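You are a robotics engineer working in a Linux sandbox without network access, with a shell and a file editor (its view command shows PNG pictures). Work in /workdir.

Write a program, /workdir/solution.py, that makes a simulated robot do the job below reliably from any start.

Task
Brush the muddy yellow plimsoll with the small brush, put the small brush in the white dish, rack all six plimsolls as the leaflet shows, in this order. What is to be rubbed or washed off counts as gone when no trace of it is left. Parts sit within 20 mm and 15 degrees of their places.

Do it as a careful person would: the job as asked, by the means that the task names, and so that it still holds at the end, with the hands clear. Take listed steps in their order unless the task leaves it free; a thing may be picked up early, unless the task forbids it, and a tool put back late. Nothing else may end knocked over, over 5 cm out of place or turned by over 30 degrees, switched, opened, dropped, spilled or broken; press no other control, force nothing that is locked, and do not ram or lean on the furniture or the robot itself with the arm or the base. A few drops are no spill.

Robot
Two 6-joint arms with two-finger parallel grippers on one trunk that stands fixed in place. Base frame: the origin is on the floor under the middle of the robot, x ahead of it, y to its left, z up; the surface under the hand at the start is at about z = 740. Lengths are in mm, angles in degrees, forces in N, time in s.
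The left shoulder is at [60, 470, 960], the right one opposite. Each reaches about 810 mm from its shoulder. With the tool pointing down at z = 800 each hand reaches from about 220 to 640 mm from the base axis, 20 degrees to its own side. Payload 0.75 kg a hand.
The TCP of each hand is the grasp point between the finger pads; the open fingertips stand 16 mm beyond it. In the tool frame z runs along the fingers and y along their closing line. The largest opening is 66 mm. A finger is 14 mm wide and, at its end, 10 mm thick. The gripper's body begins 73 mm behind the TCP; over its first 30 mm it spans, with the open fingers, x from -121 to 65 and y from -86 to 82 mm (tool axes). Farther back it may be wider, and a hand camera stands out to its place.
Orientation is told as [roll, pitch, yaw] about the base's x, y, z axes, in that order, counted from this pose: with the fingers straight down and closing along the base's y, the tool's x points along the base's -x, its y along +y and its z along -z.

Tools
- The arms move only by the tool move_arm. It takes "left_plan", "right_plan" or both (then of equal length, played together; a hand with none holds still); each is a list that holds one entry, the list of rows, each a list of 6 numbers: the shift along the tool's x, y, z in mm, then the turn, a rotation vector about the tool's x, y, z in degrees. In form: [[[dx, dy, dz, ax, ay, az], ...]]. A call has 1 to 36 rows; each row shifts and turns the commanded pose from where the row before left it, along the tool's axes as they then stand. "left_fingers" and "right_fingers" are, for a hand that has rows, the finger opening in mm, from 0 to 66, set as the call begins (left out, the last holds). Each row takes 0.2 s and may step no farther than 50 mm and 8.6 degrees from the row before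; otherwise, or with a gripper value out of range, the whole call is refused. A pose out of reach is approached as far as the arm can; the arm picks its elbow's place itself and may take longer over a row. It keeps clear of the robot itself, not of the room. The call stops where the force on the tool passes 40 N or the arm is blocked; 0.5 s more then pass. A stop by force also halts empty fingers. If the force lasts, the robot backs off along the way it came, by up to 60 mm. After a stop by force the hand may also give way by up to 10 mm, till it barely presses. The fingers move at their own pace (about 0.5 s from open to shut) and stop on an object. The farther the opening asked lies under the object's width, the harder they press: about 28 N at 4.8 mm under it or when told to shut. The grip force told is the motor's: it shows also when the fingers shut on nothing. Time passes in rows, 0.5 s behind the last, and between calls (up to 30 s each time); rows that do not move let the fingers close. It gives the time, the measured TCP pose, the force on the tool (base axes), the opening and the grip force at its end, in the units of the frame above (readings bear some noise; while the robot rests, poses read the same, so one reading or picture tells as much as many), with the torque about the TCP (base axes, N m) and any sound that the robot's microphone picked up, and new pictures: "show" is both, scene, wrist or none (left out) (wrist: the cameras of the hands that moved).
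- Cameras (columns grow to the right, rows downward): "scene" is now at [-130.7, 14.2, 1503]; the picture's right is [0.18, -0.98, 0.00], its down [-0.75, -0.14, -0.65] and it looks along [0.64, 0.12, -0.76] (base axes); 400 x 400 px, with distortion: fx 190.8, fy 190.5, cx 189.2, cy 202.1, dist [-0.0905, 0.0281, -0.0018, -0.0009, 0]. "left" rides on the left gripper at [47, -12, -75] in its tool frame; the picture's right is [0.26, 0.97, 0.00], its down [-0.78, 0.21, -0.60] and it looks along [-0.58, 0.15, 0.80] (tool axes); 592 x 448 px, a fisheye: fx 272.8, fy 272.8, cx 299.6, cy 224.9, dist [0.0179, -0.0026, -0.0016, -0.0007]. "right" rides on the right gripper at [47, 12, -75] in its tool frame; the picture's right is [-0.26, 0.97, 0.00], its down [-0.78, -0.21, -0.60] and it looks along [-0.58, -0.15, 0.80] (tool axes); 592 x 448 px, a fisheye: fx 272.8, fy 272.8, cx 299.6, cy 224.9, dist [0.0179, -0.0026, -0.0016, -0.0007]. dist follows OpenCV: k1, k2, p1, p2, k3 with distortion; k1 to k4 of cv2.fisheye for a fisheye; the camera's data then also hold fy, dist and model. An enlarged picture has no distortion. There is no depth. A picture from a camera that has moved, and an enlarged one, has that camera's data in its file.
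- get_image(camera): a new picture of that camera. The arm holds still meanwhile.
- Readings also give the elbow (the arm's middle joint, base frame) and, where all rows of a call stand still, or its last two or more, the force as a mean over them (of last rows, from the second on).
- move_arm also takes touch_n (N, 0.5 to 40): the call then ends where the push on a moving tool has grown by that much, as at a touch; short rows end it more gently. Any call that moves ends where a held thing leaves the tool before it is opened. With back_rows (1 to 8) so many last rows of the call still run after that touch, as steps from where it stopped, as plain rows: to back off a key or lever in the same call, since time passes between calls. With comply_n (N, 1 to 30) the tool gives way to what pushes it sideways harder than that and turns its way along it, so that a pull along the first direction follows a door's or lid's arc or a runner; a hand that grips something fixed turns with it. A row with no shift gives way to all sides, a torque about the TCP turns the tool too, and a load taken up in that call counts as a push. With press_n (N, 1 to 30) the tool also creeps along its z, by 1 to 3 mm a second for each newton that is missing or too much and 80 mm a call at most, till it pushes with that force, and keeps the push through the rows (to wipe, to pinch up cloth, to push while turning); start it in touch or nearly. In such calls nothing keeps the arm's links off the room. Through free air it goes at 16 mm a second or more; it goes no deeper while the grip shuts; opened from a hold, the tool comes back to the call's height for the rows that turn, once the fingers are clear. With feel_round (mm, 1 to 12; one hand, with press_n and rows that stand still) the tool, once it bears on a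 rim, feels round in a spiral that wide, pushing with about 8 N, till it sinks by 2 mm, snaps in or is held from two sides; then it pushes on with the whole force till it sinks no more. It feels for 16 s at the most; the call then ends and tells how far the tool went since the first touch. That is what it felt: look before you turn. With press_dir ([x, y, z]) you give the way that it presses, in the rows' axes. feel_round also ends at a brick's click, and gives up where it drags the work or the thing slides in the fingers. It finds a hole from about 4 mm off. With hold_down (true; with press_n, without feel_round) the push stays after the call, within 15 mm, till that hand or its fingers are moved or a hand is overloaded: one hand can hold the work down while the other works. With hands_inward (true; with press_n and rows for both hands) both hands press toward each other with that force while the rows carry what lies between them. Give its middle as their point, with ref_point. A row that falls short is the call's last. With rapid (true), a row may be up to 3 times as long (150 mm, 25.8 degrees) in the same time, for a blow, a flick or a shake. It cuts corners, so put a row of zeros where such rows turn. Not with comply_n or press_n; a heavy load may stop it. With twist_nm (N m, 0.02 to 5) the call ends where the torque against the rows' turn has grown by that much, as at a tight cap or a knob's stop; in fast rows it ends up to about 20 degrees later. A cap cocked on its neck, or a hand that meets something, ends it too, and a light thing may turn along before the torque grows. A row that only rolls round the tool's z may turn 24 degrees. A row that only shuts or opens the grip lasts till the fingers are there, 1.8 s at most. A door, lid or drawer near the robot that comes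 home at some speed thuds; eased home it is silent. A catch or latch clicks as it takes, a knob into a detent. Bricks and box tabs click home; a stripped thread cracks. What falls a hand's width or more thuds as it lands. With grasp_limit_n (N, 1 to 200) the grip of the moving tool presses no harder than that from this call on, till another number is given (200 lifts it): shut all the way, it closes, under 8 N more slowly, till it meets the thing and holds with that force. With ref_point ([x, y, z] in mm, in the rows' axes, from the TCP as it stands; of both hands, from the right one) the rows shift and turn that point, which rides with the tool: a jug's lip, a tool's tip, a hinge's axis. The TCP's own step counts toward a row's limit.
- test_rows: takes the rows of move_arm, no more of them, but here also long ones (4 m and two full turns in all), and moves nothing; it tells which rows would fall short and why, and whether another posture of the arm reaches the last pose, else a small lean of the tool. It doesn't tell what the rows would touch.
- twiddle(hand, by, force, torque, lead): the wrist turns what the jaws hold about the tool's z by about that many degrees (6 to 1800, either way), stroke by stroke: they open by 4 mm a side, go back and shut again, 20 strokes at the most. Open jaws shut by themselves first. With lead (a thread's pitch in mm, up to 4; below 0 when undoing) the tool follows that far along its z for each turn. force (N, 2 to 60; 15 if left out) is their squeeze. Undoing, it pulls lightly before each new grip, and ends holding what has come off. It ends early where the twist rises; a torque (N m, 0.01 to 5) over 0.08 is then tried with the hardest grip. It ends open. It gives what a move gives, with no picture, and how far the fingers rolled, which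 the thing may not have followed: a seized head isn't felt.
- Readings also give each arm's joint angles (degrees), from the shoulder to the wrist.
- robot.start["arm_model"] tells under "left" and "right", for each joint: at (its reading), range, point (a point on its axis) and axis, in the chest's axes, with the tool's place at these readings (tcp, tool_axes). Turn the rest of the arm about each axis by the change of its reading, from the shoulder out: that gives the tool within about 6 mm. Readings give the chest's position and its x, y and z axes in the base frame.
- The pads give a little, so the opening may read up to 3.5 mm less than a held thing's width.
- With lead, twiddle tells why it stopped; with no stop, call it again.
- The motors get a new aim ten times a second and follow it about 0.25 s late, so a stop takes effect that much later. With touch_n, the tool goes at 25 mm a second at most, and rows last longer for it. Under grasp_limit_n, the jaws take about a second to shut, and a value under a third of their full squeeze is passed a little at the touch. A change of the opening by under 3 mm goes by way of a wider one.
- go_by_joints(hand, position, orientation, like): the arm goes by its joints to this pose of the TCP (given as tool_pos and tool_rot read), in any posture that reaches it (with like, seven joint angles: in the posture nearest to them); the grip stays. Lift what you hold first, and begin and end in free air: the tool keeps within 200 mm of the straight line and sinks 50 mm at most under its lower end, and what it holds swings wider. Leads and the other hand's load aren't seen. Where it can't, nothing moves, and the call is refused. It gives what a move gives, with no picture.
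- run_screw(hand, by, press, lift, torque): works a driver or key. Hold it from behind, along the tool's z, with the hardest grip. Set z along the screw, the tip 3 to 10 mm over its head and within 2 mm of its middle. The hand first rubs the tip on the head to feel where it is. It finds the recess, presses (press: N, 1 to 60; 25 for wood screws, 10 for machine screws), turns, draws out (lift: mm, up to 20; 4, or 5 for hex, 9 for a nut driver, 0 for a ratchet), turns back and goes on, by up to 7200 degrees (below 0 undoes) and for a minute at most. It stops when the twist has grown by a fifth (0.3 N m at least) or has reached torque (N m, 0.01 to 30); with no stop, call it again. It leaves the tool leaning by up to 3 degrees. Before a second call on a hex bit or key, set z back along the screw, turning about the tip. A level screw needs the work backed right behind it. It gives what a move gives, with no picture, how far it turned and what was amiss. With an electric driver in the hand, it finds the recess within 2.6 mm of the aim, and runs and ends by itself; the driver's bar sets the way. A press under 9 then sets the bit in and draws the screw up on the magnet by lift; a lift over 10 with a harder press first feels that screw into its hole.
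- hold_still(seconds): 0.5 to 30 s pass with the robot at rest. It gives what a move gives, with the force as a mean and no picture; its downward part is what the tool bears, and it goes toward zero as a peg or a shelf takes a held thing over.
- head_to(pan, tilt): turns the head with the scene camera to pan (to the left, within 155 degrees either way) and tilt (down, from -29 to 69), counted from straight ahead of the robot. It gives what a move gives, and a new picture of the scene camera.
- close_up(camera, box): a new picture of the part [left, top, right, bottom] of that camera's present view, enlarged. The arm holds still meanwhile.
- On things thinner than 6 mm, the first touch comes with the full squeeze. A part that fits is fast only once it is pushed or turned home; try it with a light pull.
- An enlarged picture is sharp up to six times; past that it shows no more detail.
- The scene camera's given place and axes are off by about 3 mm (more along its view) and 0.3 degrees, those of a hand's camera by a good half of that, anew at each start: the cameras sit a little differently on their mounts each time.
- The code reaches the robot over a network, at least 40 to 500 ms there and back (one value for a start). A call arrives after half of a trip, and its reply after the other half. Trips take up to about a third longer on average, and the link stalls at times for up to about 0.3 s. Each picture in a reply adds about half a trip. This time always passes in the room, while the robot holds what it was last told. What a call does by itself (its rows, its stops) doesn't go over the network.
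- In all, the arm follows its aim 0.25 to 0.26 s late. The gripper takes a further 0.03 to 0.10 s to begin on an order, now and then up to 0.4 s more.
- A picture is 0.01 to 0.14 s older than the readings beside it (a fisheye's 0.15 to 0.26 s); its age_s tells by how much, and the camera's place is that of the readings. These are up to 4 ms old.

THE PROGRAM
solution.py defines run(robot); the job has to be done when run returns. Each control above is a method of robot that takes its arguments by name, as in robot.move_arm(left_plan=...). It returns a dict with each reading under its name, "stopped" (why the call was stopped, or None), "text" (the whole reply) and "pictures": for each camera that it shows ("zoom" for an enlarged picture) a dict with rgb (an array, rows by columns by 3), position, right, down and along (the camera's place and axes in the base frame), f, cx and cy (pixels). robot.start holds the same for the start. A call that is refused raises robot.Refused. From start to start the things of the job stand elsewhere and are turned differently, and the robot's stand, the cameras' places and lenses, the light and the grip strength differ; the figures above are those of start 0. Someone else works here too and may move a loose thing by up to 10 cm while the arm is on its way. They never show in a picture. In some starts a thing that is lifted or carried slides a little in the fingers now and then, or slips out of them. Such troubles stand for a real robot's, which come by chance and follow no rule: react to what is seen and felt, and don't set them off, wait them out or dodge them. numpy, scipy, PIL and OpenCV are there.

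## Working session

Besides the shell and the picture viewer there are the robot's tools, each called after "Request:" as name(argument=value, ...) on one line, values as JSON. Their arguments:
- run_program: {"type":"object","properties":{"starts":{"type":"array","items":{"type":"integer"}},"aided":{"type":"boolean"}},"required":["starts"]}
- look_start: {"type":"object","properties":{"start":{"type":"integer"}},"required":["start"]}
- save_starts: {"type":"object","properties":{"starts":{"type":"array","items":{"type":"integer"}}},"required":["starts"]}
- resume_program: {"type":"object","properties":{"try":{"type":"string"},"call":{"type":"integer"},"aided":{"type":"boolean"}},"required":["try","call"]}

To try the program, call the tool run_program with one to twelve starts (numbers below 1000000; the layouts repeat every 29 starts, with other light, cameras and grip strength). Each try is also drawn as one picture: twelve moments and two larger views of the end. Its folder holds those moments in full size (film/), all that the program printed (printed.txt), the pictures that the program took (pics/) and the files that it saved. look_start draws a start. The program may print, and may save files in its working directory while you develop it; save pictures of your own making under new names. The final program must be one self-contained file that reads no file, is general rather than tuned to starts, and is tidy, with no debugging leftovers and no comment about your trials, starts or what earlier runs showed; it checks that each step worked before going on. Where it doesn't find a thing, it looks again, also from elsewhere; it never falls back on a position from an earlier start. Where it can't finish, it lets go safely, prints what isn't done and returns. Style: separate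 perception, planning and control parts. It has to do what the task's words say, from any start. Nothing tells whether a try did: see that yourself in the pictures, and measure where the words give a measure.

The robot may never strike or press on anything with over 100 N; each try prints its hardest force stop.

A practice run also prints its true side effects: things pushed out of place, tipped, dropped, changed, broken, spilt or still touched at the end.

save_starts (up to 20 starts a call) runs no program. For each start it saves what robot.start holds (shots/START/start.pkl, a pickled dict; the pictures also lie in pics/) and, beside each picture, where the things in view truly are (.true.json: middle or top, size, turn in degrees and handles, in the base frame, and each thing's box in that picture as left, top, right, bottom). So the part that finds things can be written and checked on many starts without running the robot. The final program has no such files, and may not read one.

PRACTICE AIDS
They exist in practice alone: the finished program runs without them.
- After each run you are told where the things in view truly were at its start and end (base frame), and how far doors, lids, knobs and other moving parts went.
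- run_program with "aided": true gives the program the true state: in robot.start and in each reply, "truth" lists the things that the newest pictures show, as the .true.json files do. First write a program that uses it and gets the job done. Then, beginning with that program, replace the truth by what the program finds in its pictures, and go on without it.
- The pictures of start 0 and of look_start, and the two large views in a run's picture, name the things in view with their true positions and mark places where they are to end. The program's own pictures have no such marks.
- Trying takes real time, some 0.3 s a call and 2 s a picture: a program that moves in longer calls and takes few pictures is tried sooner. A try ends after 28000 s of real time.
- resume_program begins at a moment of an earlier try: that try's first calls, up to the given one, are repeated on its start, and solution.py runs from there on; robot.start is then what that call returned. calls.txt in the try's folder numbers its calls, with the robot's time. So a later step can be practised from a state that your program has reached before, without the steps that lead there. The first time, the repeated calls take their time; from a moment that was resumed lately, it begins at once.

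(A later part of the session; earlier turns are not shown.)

```bash
cd /workdir && wc -l src/*.py && cat src/p6_job.py
```

```text
   224 src/p1_geometry.py
   291 src/p2_shapes.py
   578 src/p3_perception.py
   484 src/p4a_planning.py
   349 src/p4b_pushing.py
   464 src/p5_control.py
   214 src/p6_job.py
  2604 total

# =============================================================================
# The job
# =============================================================================

GOALS = {"brush": [Place("dish", flat(0, 0, DISH.FLOOR, yaw)) for yaw in (0, 180)],
         **{name: [Place("rack", RACK.place_of(shoe))] for name, shoe in PLIMSOLLS.items()}}


class Job:
    def __init__(self, robot):
        self.robot, self.world = robot, World()
        self.planner = Planner(self.world)
        self.motion = Motion(robot, self.world, self.planner)
        self.lookout = Lookout(robot, self.world, self.planner, self.motion)
        self.handling = Handling(self.world, self.planner, self.motion, self.lookout)
        self.calibrated, self.muddy, self.brushing = set(), None, Brushing()

    def steps(self):
        return ([("find everything", self.take_stock), ("brush the muddy plimsoll", self.brush_shoe),
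                 ("put the brush in the dish", partial(self.put_away, "brush"))]
                + [(f"rack the {colour} plimsolls", partial(self.rack_pair, colour)) for colour in COLOURS]
                + [("see that all is in its place", self.look_over)])

    def persist(self, step, tries=12):
        """Do a step; after trouble, take stock and go on with it, unless the same trouble keeps coming."""
        troubles = []
        while len(troubles) < tries and not (len(troubles) >= 4 and len(set(troubles[-4:])) == 1):
            try:
                if troubles:
                    self.recover()
                step()
                return True
            except (Trouble, self.robot.Refused) as trouble:
                print("trouble:", trouble)
                troubles.append(str(trouble))
        return False

    def recover(self):
        for hand in HANDS:
            self.planner.setbacks.append((hand, self.world.tool(hand)))
            self.handling.withdraw(hand)
        self.take_stock()

    def take_stock(self):
        """Know where everything is, and stand up what leans or has tipped over, the uppermost first."""
        for _ in range(4):
            self.find_all()
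            fallen = [name for name in TIPPED if not self.world.stands(name)]
            if not fallen:
                return
            self.stand_up(max(fallen, key=lambda name: self.world.pose(name)[Z, 3]))
        raise Trouble(f"the {fallen[0]} does not stay upright")

    def find_all(self):
        """Find the things that aren't known, and the arms' errors."""
        for hand in HANDS:
            if not self.world.held_by(hand):
                self.motion.arms[hand].opening = FULLY_OPEN
            self.motion.park(hand)
        self.lookout.survey()
        if "rack" in self.lookout.missing():
            raise Trouble("the rack was not found")
        for hand in sorted(set(HANDS) - self.calibrated):
            self.motion.park(other(hand))
            self.lookout.calibrate(hand)
            self.calibrated.add(hand)
        if not self.lookout.all_found():
            self.empty_hands()
            self.lookout.roam(HANDS)
        if self.world.ground is None:
            self.world.note_ground()

    def empty_hands(self):
        for hand in HANDS:
            self.handling.set_aside(hand)

    def make_room(self, name):
        """Push a thing, if need be, to where the fingers get round it; shoes that hinder that go first."""
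        pusher = None
        for _ in range(20):
            if self.planner.lifting(name).cost < 5:
                return
            pusher = pusher if pusher and pusher.holds_good() else PushPlanner(self.planner, name)
            push = pusher.plan()
            clearing = None if push and push.prospect < 50 else self.planner.clearing_leg(name)
            if clearing:
                pusher, (shoe, leg) = None, clearing
                self.take(shoe, leg)
                self.handling.place(leg.hand, shoe, leg.place)
            elif push:
                self.motion.park(other(push.hand))
                self.handling.push(name, push)
            else:
                return

    def take(self, name, leg):
        """Get a thing into the hand that is to carry it along a leg."""
        if leg.hand is None:
            raise Trouble(f"no way was found to move the {name}")
        self.motion.park(other(leg.hand))
        if not self.world.held_by(leg.hand):
            self.handling.pick(leg.hand, name, leg.grasp)

    def stand_up(self, name):
        """Set a fallen thing on a free place; one on its side or back goes from hand to hand on the way."""
        self.empty_hands()
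        self.make_room(name)
        handover = isinstance(self.world.things[name].shape, Tipped) and self.planner.handover(name)
        if handover:
            self.take(name, handover[0])
            self.handling.hand_over(name, *handover)
        elif not self.world.stands(name):
            self.take(name, self.planner.lifting(name))
        self.empty_hands()

    def fetch(self, name, goals):
        """Get a thing into a hand that can bring it to one of the goals; returns that last leg."""
        for _ in range(4):
            self.make_room(name)
            if isinstance(self.world.things[name].shape, Tipped):
                raise Trouble(f"the {name} has tipped over")
            leg = self.planner.next_leg(name, goals())
            self.take(name, leg)
            if leg.final:
                return leg
            self.handling.place(leg.hand, name, leg.place)
        raise Trouble(f"the {name} gets no nearer to its place")

    def move(self, name, goals):
        leg = self.fetch(name, lambda: goals)
        self.handling.place(leg.hand, name, leg.place)

    def fetch_brush(self):
        """Get the brush into a hand that can brush with it, moving the shoe first if that is easier."""
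        places = partial(self.planner.brushing_places, self.muddy)
        if self.world.things["brush"].hand:
            leg = self.planner.straight_leg("brush", self.planner.options("brush")[:1], 0, places(), HARDLY)
            if leg.hand:
                return leg
        self.empty_hands()
        self.make_room("brush")
        stop = self.planner.brushing_stop(self.muddy)
        if stop:
            self.move(self.muddy, [stop])
        return self.fetch("brush", places)

    def brush_shoe(self):
        """Brush the toe a few strokes at a time, and look at it after each touch."""
        brushing = self.brushing
        if self.muddy is None:
            yellow = [name for name, shoe in PLIMSOLLS.items() if shoe.colour == "yellow"]
            self.muddy = max(yellow, key=self.lookout.mud_from_head)
        while not brushing.done():
            if brushing.touches > 24:
                raise Trouble("mud still shows on the plimsoll")
            leg = self.fetch_brush()
            if brushing.mud is None:
                self.motion.travel(leg.hand, raised(self.handling.tool_for("brush", leg.place), HOVER))
                brushing.mud = self.lookout.mud(leg.hand, self.muddy)
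            before = self.world.pose(self.muddy)
            self.handling.scrub(leg.hand, leg.place, brushing.depth)
            brushing.note(self.lookout.mud(leg.hand, self.muddy), toe_shift(before, self.world.pose(self.muddy)))

    def in_place(self, name):
        """Whether a thing stands well within the limits of its place, and the brushing is done."""
        world = self.world
        gaps = [gap(goal.where(world), world.pose(name)) for goal in GOALS[name]]
        return (self.brushing.done() and world.stands(name) and not world.things[name].hand
                and any(far < 12 and turned < 10 for far, turned in gaps))

    def put_away(self, name):
        if not self.in_place(name):
            self.move(name, GOALS[name])
        if not self.in_place(name):
            raise Trouble(f"the {name} has not stayed in its place")

    def rack_pair(self, colour):
        """Rack the two shoes of a colour: first one that is held, else the one nearer to its place."""
        def way(name):
            far = gap(GOALS[name][0].where(self.world), self.world.pose(name))[0]
            return 0 if self.world.things[name].hand else far

        for name in sorted((name for name, shoe in PLIMSOLLS.items() if shoe.colour == colour), key=way):
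            self.put_away(name)

    def look_over(self):
        """With the hands clear, see that everything is in its place, and put back what isn't."""
        for _ in range(3):
            self.take_stock()
            astray = sorted((name for name in GOALS if not self.in_place(name)),
                            key=lambda name: not self.world.things[name].hand)
            if not astray:
                return
            for name in astray:
                self.put_away(name)
        raise Trouble("things do not stay in their places")

    def give_up(self):
        """Set down whatever is held, and take the hands out of the way."""
        for hand in HANDS:
            self.persist(partial(self.handling.set_aside, hand), 2)
            self.persist(partial(self.motion.park, hand), 2)


def run(robot):
    job = Job(robot)
    steps = job.steps()
    for done, (title, step) in enumerate(steps):
        if not job.persist(step):
            job.give_up()
            print("Not done:", "; ".join(title for title, _ in steps[done:]))
            return
    print("The job is done.")
```

```bash
cd /workdir && cat src/p4a_planning.py
```

```text
# =============================================================================
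# Planning: grasps, places and paths
# =============================================================================

JOINT_LOW = np.array([-170, -90, 30, -130, 18, -170])
JOINT_HIGH = np.array([170, 66, 160, 130, 120, 170])
LEANS = (0, 10, -10, 20, -20, 30, -30, 40, -40)
HOVER = 70.0
DETOUR = 3.0        # the cost of setting a thing down on the way
HARDLY = 14.0       # the cost above which a thing that is in the hand is rather taken anew
STROKE = 16.0       # how far the brush goes to either side
SLOPE = 11.0        # of the brush's face, down towards the toe
ENTRY = 56.0        # how far a pushing hand comes in along its fingers
PLAY = 16.0         # by how much the fingers are wider than what they come down on
PARKED = {"left": shift(250, 600, 1080) @ POINTING_DOWN, "right": shift(250, -560, 1080) @ POINTING_DOWN}


def raised(pose, height):
    return shift(z=height) @ pose


def above(tool, height):
    """The tool drawn up as steeply as it can be without a finger moving towards what is between them."""
    return shift(*unit((0, 0, 1) - tool[Z, Y] * tool[:3, Y]) * height) @ tool


def backed(tool, far):
    """The tool drawn back along its fingers."""
    return tool @ shift(z=-far)


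def hand_points(opening):
    return np.vstack([finger_points(opening), BODY_SKIN])


OPEN_HAND = hand_points(FULLY_OPEN)


def grasps_of(shape, leans=LEANS):
    """(cost, tool pose in the thing's frame): across its width, leaning along its length."""
    grasps = [(cost + (lean / 25) ** 2, hold @ turn(Y, lean) @ turn(Z, flip) @ POINTING_DOWN)
              for cost, hold in shape.holds for lean in leans for flip in (0, 180)]
    return [(cost, grasp) for cost, grasp in grasps
            if min(solid.distance(carry(grasp, BODY_SKIN)).min() for solid in shape.solids) > 6]


class Obstacles:
    """A snapshot of placed solids above the table."""

    def __init__(self, parts):
        self.parts = [(inverse(pose), solid) for pose, solid in parts]
        corners = [carry(pose, solid.corners) for pose, solid in parts]
        self.low = np.array([c.min(0) for c in corners]).reshape(-1, 3)
        self.high = np.array([c.max(0) for c in corners]).reshape(-1, 3)

    def distance(self, pose, points, enough=30.0):
        """The least distance of the placed points from any solid, up to what is enough."""
        points = carry(pose, points)
        low, high, least = self.low - enough, self.high + enough, enough
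        for k in np.flatnonzero(((low < points.max(0)) & (high > points.min(0))).all(1)):
            back, solid = self.parts[k]
            near = points[((points > low[k]) & (points < high[k])).all(1)]
            least = solid.distance(carry(back, near)).min(initial=least)
        return least

    def clearance(self, pose, points, enough=30.0):
        """The same, and from the table, whose level is known better."""
        return min(self.distance(pose, points, enough), 2 * ((points @ pose[Z, :3]).min() + pose[Z, 3] - TABLE_Z))


@dataclass
class Place:
    """A pose for a thing, in the frame of the thing that it goes on or into."""
    base: str
    pose: np.ndarray
    cost: float = 0.0
    contact: float = None   # for brushing: where along its length the brush bears, amid its strokes
    sweep: tuple = ((0, 0, 0),)     # the shifts, in the thing's axes, that the hand goes through there

    def where(self, world):
        return world.pose(self.base) @ self.pose


@dataclass
class Leg:
    """One hand takes a thing, with the tool at `grasp` in the thing's frame, to a goal or to a stop on the way."""
    hand: str
    grasp: np.ndarray
    place: Place
    cost: float
    final: bool = True


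class Planner:
    def __init__(self, world):
        self.world = world
        self.setbacks = []      # (hand, tool pose) where something has gone wrong

    def solids(self, but=()):
        return self.world.solids([name for name in self.world.things if name not in but]) + [(np.eye(4), STAND)]

    def obstacles(self, but=(), arm=None):
        return Obstacles(self.solids(but) + (self.world.arm_solids(arm) if arm else []))

    def reach(self, hand, tool):
        """The joint readings for a tool pose, or None where the arm would be near a limit or its stand."""
        joints = self.world.joints_for(hand, tool)
        if joints is None or (joints < JOINT_LOW).any() or (joints > JOINT_HIGH).any():
            return None
        if STAND.distance(tool[:3, 3]) < 200 and STAND.distance(carry(tool_at(hand, joints), OPEN_HAND)).min() < 4:
            return None
        return joints

    # ---- grasps

    def strain(self, hand, tool, clear=raised):
        """A cost for being at a pose and getting clear of it: for joints near their ends, and for setbacks there."""
        low = self.reach(hand, tool)
        high = None if low is None else self.reach(hand, clear(tool, HOVER))
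        if high is None or abs(high - low).max() > 45:
            return np.inf
        stretch = sum(np.interp(q[2], (30, 50), (1, 0)) + np.interp(q[4], (18, 35), (1, 0))
                      + np.interp(abs(q[5]), (160, 170), (0, 2)) for q in (low, high)) / 2
        return stretch + sum(1.5 for who, pose in self.setbacks if who == hand
                             and np.linalg.norm((pose - tool)[:2, 3]) < 25 and gap(pose, tool)[1] < 12)

    @staticmethod
    def tightness(tool, points, obstacles):
        """A cost for coming down to a pose with open fingers; infinite where the hand would touch."""
        room = 12.0
        for height in (0, 20, 40):
            room = obstacles.clearance(above(tool, height), points, room)
            if room <= 2:
                return np.inf
        return ((12 - room) / 4) ** 2

    def options(self, name):
        """(cost, hand, grasp) for each way to hold a thing; the first is the present one, if it is held."""
        thing = self.world.things[name]
        present = [(0, thing.hand, inverse(self.world.grip(name)))] if thing.hand else []
        return present + [(cost, hand, grasp) for cost, grasp in grasps_of(thing.shape) for hand in HANDS]

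    def holding(self, name, options, poses, obstacles, spent=0, limit=np.inf, wary=1):
        """What each option has cost so far, plus having the thing at some poses; infinite past a limit."""
        points = hand_points(self.world.things[name].shape.width + PLAY)
        costs = spent + np.array([cost / 2 for cost, _, _ in options])
        for k, (_, hand, grasp) in enumerate(options):
            if costs[k] < limit:
                costs[k] += wary * max(self.strain(hand, pose @ grasp) for pose in poses)
            if costs[k] < limit:
                costs[k] += max(self.tightness(pose @ grasp, points, obstacles) for pose in poses)
        return np.where(costs < limit, costs, np.inf)

    def taking(self, name, options):
        """The cost of each option with the thing where it is."""
        if self.world.things[name].hand:
            return np.r_[0, np.full(len(options) - 1, np.inf)]
        return self.holding(name, options, [self.world.pose(name)], self.obstacles([name]))

    def leaving(self, name, options, place, spent=0, limit=np.inf):
        """What each option has cost so far, plus having the thing at a place."""
        obstacles = self.obstacles([name] if place.base == "rack" else [name, place.base])
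        poses, spent = [place.where(self.world) @ shift(*end) for end in place.sweep], spent + place.cost
        if place.contact is None:
            return self.holding(name, options, poses, obstacles, spent, limit)
        levers = np.array([grasp[X, 3] - place.contact for _, _, grasp in options])
        return self.holding(name, options, poses, obstacles, spent + (levers / 12) ** 2, limit, wary=3)

    def straight_leg(self, name, options, spent, goals, limit=np.inf):
        """The cheapest leg that ends at one of the goals; its hand is None if none costs less than a limit."""
        best = Leg(None, None, None, limit)
        for goal in sorted(goals, key=lambda goal: goal.cost):
            costs = self.leaving(name, options, goal, spent, best.cost)
            if costs.min() < best.cost:
                best = Leg(*options[np.argmin(costs)][1:], goal, costs.min())
        return best

    def lifting(self, name):
        """The easiest way to take a thing up, wherever it is to go."""
        options = self.options(name)
        costs = self.taking(name, options)
        _, hand, grasp = options[np.argmin(costs)]
        return Leg(hand if np.isfinite(costs.min()) else None, grasp, None, costs.min())

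    def next_leg(self, name, goals):
        """The first leg of the cheapest way to one of the goals: straight there, or by way of a stop."""
        options = self.options(name)
        taking = self.taking(name, options)
        best = self.straight_leg(name, options, taking, goals)
        if best.cost < (HARDLY if self.world.things[name].hand else taking.min() + DETOUR + 1):
            return best
        easiest = self.straight_leg(name, options, 0, goals).cost
        ending = np.min([self.leaving(name, options, goal, 0, easiest + 4) for goal in goals] or [np.inf], axis=0)
        stops = self.free_places(name)
        for stop in stops:
            if best.cost <= taking.min() + easiest + DETOUR + 2 * stop.cost + 1:
                break
            second = self.leaving(name, options, stop, ending + DETOUR, best.cost - taking.min()).min()
            costs = self.leaving(name, options, stop, taking + second, best.cost)
            if costs.min() < best.cost:
                best = Leg(*options[np.argmin(costs)][1:], stop, costs.min(), final=False)
        if best.hand or np.isinf(easiest):
            return best
        stops = [stop for stop in stops if max(gap(stop.where(self.world), self.world.pose(name))) > 40]
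        return replace(self.straight_leg(name, options, taking, stops), final=False)

    # ---- free places

    def free_places(self, name, on_rack=True, middle=0, span=200):
        """Roomy places on the table or on the rack, between the arms or about some other y; the best first."""
        shape, rack, ground = self.world.things[name].shape, self.world.pose("rack"), self.world.ground
        obstacles, places = self.obstacles([name]), []
        for x, y, yaw in grid(np.arange(200, 600, 25), np.arange(-span, span + 1, 25), np.arange(-180, 180, 22.5)):
            pose = flat(x, middle + y, TABLE_Z, yaw)
            if ground.distance(carry(pose, shape.skin)).max() < 0:
                room = min(obstacles.distance(raised(pose, height), shape.skin, 28) for height in (0, 40))
                if room > 12:
                    places.append(Place("rack", inverse(rack) @ pose, (28 - room) / 28 + abs(y) / 400))
        beside = self.obstacles([name, "rack"])
        for y, yaw, flip in grid(np.arange(-200, 201, 25), (-40, -20, 0, 20, 40), (0, 180)):
            pose = flat(2, y, RACK.TOP, yaw + flip)
            if on_rack and abs((rack @ pose)[Y, 3]) < 120 and beside.distance(rack @ pose, shape.skin) > 20:
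                places.append(Place("rack", pose, 1 + abs(yaw) / 80))
        return sorted(places, key=lambda place: place.cost)

    def place_nearby(self, name):
        """A free place for a held thing that its hand gets to with little ado; None if there is none."""
        pose, options = self.world.pose(name), self.options(name)[:1]
        places = self.free_places(name, on_rack=not self.world.things[name].loose, middle=pose[Y, 3], span=300)
        ways = [np.dot(gap(pose, place.where(self.world)), (1 / 100, 1 / 60)) + 10 * (place.pose[Z, 3] > 30)
                for place in places]
        places = [replace(place, cost=place.cost + way) for place, way in zip(places, ways)]
        return self.straight_leg(name, options, 0, places).place

    def clearing_leg(self, name):
        """(shoe, leg) that takes the shoe nearest to a thing well away from it; None if none is near."""
        world = self.world
        pose, skin = world.pose(name), world.things[name].shape.skin
        room = {key: Obstacles(world.solids([key])).distance(pose, skin, 60) for key in PLIMSOLLS
                if key != name and key in world.things and world.pose(key)[Z, 3] < TABLE_Z + 20}
        for shoe in sorted((key for key in room if room[key] < 60), key=room.get):
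            places = [place for place in self.free_places(shoe, False, world.pose(shoe)[Y, 3], 300)
                      if gap(pose, place.where(world))[0] > 240]
            options = self.options(shoe)
            leg = self.straight_leg(shoe, options, self.taking(shoe, options), places)
            if leg.hand:
                return shoe, leg
        return None

    # ---- passing a tipped thing from hand to hand

    @staticmethod
    def crowding(shape, first, second):
        """A cost for having both hands on a thing, while either goes in or out along its fingers."""
        giver = Obstacles(finger_solids(first, shape.width + PLAY) + [(first, solid) for solid in HAND_BODY])
        points, room = hand_points(shape.upright.width + PLAY), 28.0
        for out, back in ((0, 0), (0, 35), (35, 0), (0, 70), (70, 0)):
            room = giver.distance(shift(*first[:3, Z] * out) @ backed(second, back), points, room)
            if room < 12:
                return np.inf
        return ((28 - room) / 8) ** 2

    def meeting(self, name, giver, first, second, limit):
        """(cost, pose of the thing) in mid-air where both hands come at it from their own sides."""
        across = Rotation.align_vectors([(0, MIRROR[giver], 0)], [first[:3, Z] - second[:3, Z]])[0]
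        facing, best = nudge(np.eye(4), np.r_[0, 0, 0, across.as_rotvec(degrees=True)]), (limit, None)
        obstacles = self.obstacles([name])
        for x, yaw, spin in grid((360, 440), (0, 20, -20), np.arange(0, 360, 20)):
            pose = flat(x, 0, TABLE_Z + 190, yaw) @ turn(Y, spin) @ facing
            tools = {giver: pose @ first, other(giver): pose @ second}
            cost = sum(1 + tool[Z, Z] for tool in tools.values())
            for hand, tool in tools.items():
                cost += self.strain(hand, tool, backed) if cost < best[0] else 0
            if cost < best[0] and all(obstacles.clearance(backed(tool, far), OPEN_HAND) >= 30
                                      for tool in tools.values() for far in (0, HOVER)):
                best = cost, pose
        return best

    def handover(self, name):
        """(leg, grasp): one hand offers a tipped thing, the other takes it as an upright one; None if they can't."""
        shape, options = self.world.things[name].shape, self.options(name)
        seconds = [(cost / 4, shape.lie @ grasp) for cost, grasp in grasps_of(shape.upright)]
        costs = self.taking(name, options)[:, None] + [cost for cost, _ in seconds]
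        best, least = None, costs.min() + 7
        for i, k in zip(*np.unravel_index(np.argsort(costs, axis=None), costs.shape)):
            (_, hand, first), second = options[i], seconds[k][1]
            if costs[i, k] >= least - 1.5:
                break
            cost = costs[i, k] + (self.crowding(shape, first, second) if gap(first, second)[0] > 40 else np.inf)
            extra, pose = self.meeting(name, hand, first, second, least - cost) if cost < least else (0, None)
            if pose is not None:
                least = cost + extra
                best = Leg(hand, first, Place("rack", inverse(self.world.pose("rack")) @ pose), least), second
        return best

    # ---- paths

    def lifted(self, hand, tool, height, drawn_in):
        """Joints for the tool at least so high and drawn in towards the shoulder, further if need be."""
        inward = unit((SHOULDER[hand][:3, 3] - tool[:3, 3]) * (1, 1, 0))
        for far in np.arange(drawn_in, drawn_in + 160, 20):
            joints = self.reach(hand, shift(*inward * far) @ raised(tool, max(0, height - tool[Z, 3])))
            if joints is not None:
                return joints
        return None

    def line(self, hand, goals):
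        """Joint waypoints that take the tool straight from pose to pose."""
        path = []
        for start, goal in zip([self.world.tool(hand), *goals], goals):
            far, turned = gap(start, goal)
            parts = np.linspace(0, 1, int(max(far / 10, turned / 4)) + 2)[1:]
            path += [self.world.joints_for(hand, blend(start, goal, part)) for part in parts]
        if any(joints is None for joints in path):
            raise Trouble(f"the {hand} hand can't reach that far")
        return path

    def bulk(self, hand, opening):
        """Points on a hand and its load, in the tool's frame."""
        held = self.world.held_by(hand)
        load = [carry(self.world.grip(held), self.world.things[held].shape.skin)] if held else []
        return np.vstack([hand_points(opening), *load])

    def way_up(self, hand):
        """The nearest pose that the hand and its load can slide to and rise from; None if there is none."""
        tool, points = self.world.tool(hand), self.bulk(hand, self.world.stances[hand].opening)
        obstacles = self.obstacles([self.world.held_by(hand), "dish"])
        snug = min(obstacles.distance(tool, points), 2) - 2
        offsets = np.unique(np.r_[-24:25:6, -132:133:12])
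        for x, y, yaw in sorted(grid(offsets, offsets, np.arange(-80, 81, 20)), key=np.linalg.norm):
            aside = nudge(tool, np.array([x, y, 0, 0, 0, yaw]))
            parts = np.linspace(0, 1, int(np.linalg.norm((x, y, yaw)) / 5) + 2)[1:]
            if (all(obstacles.distance(raised(aside, height), points, 4) > 2 for height in (24, 8, 16, 34, 46, 60))
                    and np.isfinite(self.strain(hand, aside))
                    and all(obstacles.distance(blend(tool, aside, part), points, 4) > snug for part in parts)):
                return aside
        return None

    def headroom(self, hand):
        """How far a loaded hand can go straight down before it or its load meets something."""
        tool, points = self.world.tool(hand), self.bulk(hand, self.world.stances[hand].opening)
        obstacles, to_table = self.obstacles([self.world.held_by(hand)]), carry(tool, points)[:, Z].min() - TABLE_Z
        return next((depth for depth in np.arange(0, to_table, 2)
                     if obstacles.distance(raised(tool, -depth), points) < -2), to_table)

    def route(self, hand, goal, opening):
        """Joint waypoints that take the hand and its load to a pose, clear of everything."""
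        world = self.world
        start, first, last = world.tool(hand), world.stances[hand].joints, self.reach(hand, goal)
        if last is None:
            raise Trouble(f"the {hand} hand can't reach that far")
        points, obstacles = self.bulk(hand, opening), self.obstacles([world.held_by(hand)], other(hand))
        ends = [(tool[:3, 3], obstacles.clearance(tool, points) - 3) for tool in (start, goal)]

        def spare(path):
            least = np.inf
            for a, b in zip([first] + path, path):
                for joints in np.linspace(a, b, int((abs(b - a) / (2, 2, 2, 5, 4, 6)).max()) + 2)[1:]:
                    tool = world.tool_for(hand, joints)
                    needed = min(22, *(room + np.linalg.norm(tool[:3, 3] - end) / 8 for end, room in ends))
                    least = min(least, obstacles.clearance(tool, points) - needed)
                    if least < -12:
                        return least
            return least

        paths = [[last]]
        for drawn_in, height in itertools.product((0, 70, 150), (870, 910, 950, 1000, 1060)):
            out, back = (self.lifted(hand, tool, height, drawn_in) for tool in (start, goal))
            paths += [[joints for joints in via if joints is not None] + [last] for via in ([out], [back], [out, back])]
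        best, most = None, -12
        for path in paths:
            room = spare(path)
            if room >= 0:
                return path
            if room > most:
                best, most = path, room
        if best is None:
            raise Trouble(f"no clear path was found for the {hand} hand")
        return best

    # ---- looking

    def lookouts(self, hand, point):
        """Tool poses from which the hand's camera sees a point between the fingers, each from another side."""
        shoulder, poses = SHOULDER[hand][:2, 3], []
        towards = point[:2] - shoulder
        spot = shoulder + unit(towards) * np.clip(np.linalg.norm(towards), 350, 650)
        for height, yaw in ((960, 0), (925, 45), (925, -45)):
            facing = flat(*spot, height, np.degrees(np.arctan2(towards[Y], towards[X])) + yaw)
            line = [facing @ shift(x=-back) @ POINTING_DOWN for back in range(50, 300, 20)]
            poses += [pose for pose in line
                      if np.linalg.norm(pose[:2, 3] - shoulder) < 530 and self.reach(hand, pose) is not None][:1]
        return poses

    def viewpoint(self, hand, name):
        """A tool pose nearby from which the camera looks past the hand's load at a shoe's toe, or None."""
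        world, held = self.world, self.world.held_by(hand)
        tool, shoe, best = world.tool(hand), world.pose(name), (np.inf, None)
        toe, rest = carry(shoe, oval(30, 32, 25, 12) + (55, 0, 0)), carry(shoe, oval(62, 24, 30, 12) - (12, 0, 0))
        cap = (shoe @ turn(Y, 25))[:3, Z]
        own = (finger_solids(np.eye(4), world.stances[hand].opening)
               + [(world.grip(held), solid) for solid in world.things[held].shape.solids])
        others = world.solids(set(world.things) - {name, held})
        for yaw, x, y, height in grid((0, 40, -40), np.arange(-120, 121, 20), np.arange(-120, 121, 20), (105, 135)):
            pose = nudge(tool, np.array([x, y, TABLE_Z + height - tool[Z, 3], 0, 0, yaw]))
            camera = pose @ world.mounts[hand]
            sight = unit(toe.mean(0) - camera[:3, 3])
            cost = 2 + sight @ cap - sight @ camera[:3, Z] + np.hypot(x, y) / 1000 + abs(yaw) / 200
            if cost < best[0] and self.reach(hand, pose) is not None:
                points = np.vstack([toe, rest])
                hidden = unit(points - camera[:3, 3]) @ camera[:3, Z] < 0.66
                for place, solid in others + [(pose @ place, solid) for place, solid in own]:
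                    hidden |= solid.hides(carry(inverse(place), camera[:3, 3]), carry(inverse(place), points))
                if not hidden[:len(toe)].any() and cost + hidden.mean() < best[0]:
                    best = cost + hidden.mean(), pose
        return best[1]

    def out_of_the_way(self, hand):
        """Where a hand waits: parked if it is empty, else over its own end of the table with its load level."""
        if not self.world.held_by(hand):
            return PARKED[hand]
        tool, ends = self.world.tool(hand), self.world.ground.corners[:, Y]
        spot = np.array([310, np.clip(-400 * MIRROR[hand], ends.min() + 30, ends.max() - 30), TABLE_Z + 140])
        for yaw in sorted(range(-180, 180, 30), key=abs):
            pose = nudge(tool, np.r_[spot - tool[:3, 3], 0, 0, yaw])
            if self.reach(hand, pose) is not None:
                return pose
        return tool

    # ---- brushing

    def brushing_places(self, name, askews=(0, 14, -14, 28, -28)):
        """Places for the brush across a shoe's toe, where its strokes stay clear of all else.

        Strokes along the shoe would shove it away, and a hold far from the contact lets the brush swing.
        """
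        shoe, obstacles = self.world.things[name].shape, self.obstacles([name, "brush"])
        tilt = turn(Y, SLOPE)
        height = ((shoe.toe[shoe.toe[:, X] > 34] - shoe.TOE_MIDDLE) @ tilt[:3, Z]).max()
        places = [Place(name, shift(*shoe.TOE_MIDDLE) @ tilt @ flat(0, 0, height, across + askew) @ shift(x=-contact),
                        (askew / 14) ** 2 + (contact / 24) ** 2, contact, ((-STROKE, 0, 0), (STROKE, 0, 0)))
                  for across, askew, contact in grid((90, -90), askews, (0, 12, -12, 24, -24))]
        return [place for place in places
                if all(obstacles.clearance(place.where(self.world) @ shift(end, 0, -3), BRUSH.skin) > 6
                       for end in (-STROKE, STROKE))]

    def brushing_stop(self, name):
        """A place on the table where a shoe is so much easier to brush that it pays to move it; else None."""
        holds, options = self.options("brush"), self.options(name)
        taking, lifting = self.taking("brush", holds), self.taking(name, options)
        taker = holds[np.argmin(taking)][1]
        taking = np.minimum(taking, [taking.min() + DETOUR * (1.5 if hand == taker else 2.5) for _, hand, _ in holds])
        best, least = None, self.straight_leg("brush", holds, taking, self.brushing_places(name)).cost - DETOUR
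        for stop in self.free_places(name, on_rack=False):
            if least <= taking.min() + lifting.min() + stop.cost + 1.5:
                break
            moving = self.leaving(name, options, stop, lifting, least - taking.min()).min()
            if np.isfinite(moving):
                with self.world.supposing(name, SHAPES[name], stop.where(self.world)):
                    leg = self.straight_leg("brush", holds, taking + moving, self.brushing_places(name, [0]), least)
                if leg.hand:
                    best, least = stop, leg.cost
        return best


class Brushing:
    """Sets how hard to brush: as lightly as will do, since a hard stroke shoves the shoe along."""

    def __init__(self):
        self.depth, self.mud, self.touches, self.clean_looks = 3.5, None, 0, 0

    def note(self, mud, shoved):
        """Take in what a touch of the brush has done."""
        if shoved > 12:
            self.depth = max(self.depth - 1, 2)
        elif mud > 1 and self.mud - mud < 0.3:
            self.depth = min(self.depth + 1.5, 11)
        self.mud, self.touches = mud, self.touches + 1
        self.clean_looks = self.clean_looks + 1 if mud < 1 else 0

    def done(self):
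        """One more touch follows the first clean look, for traces too faint to be seen."""
        return self.clean_looks >= 2
```

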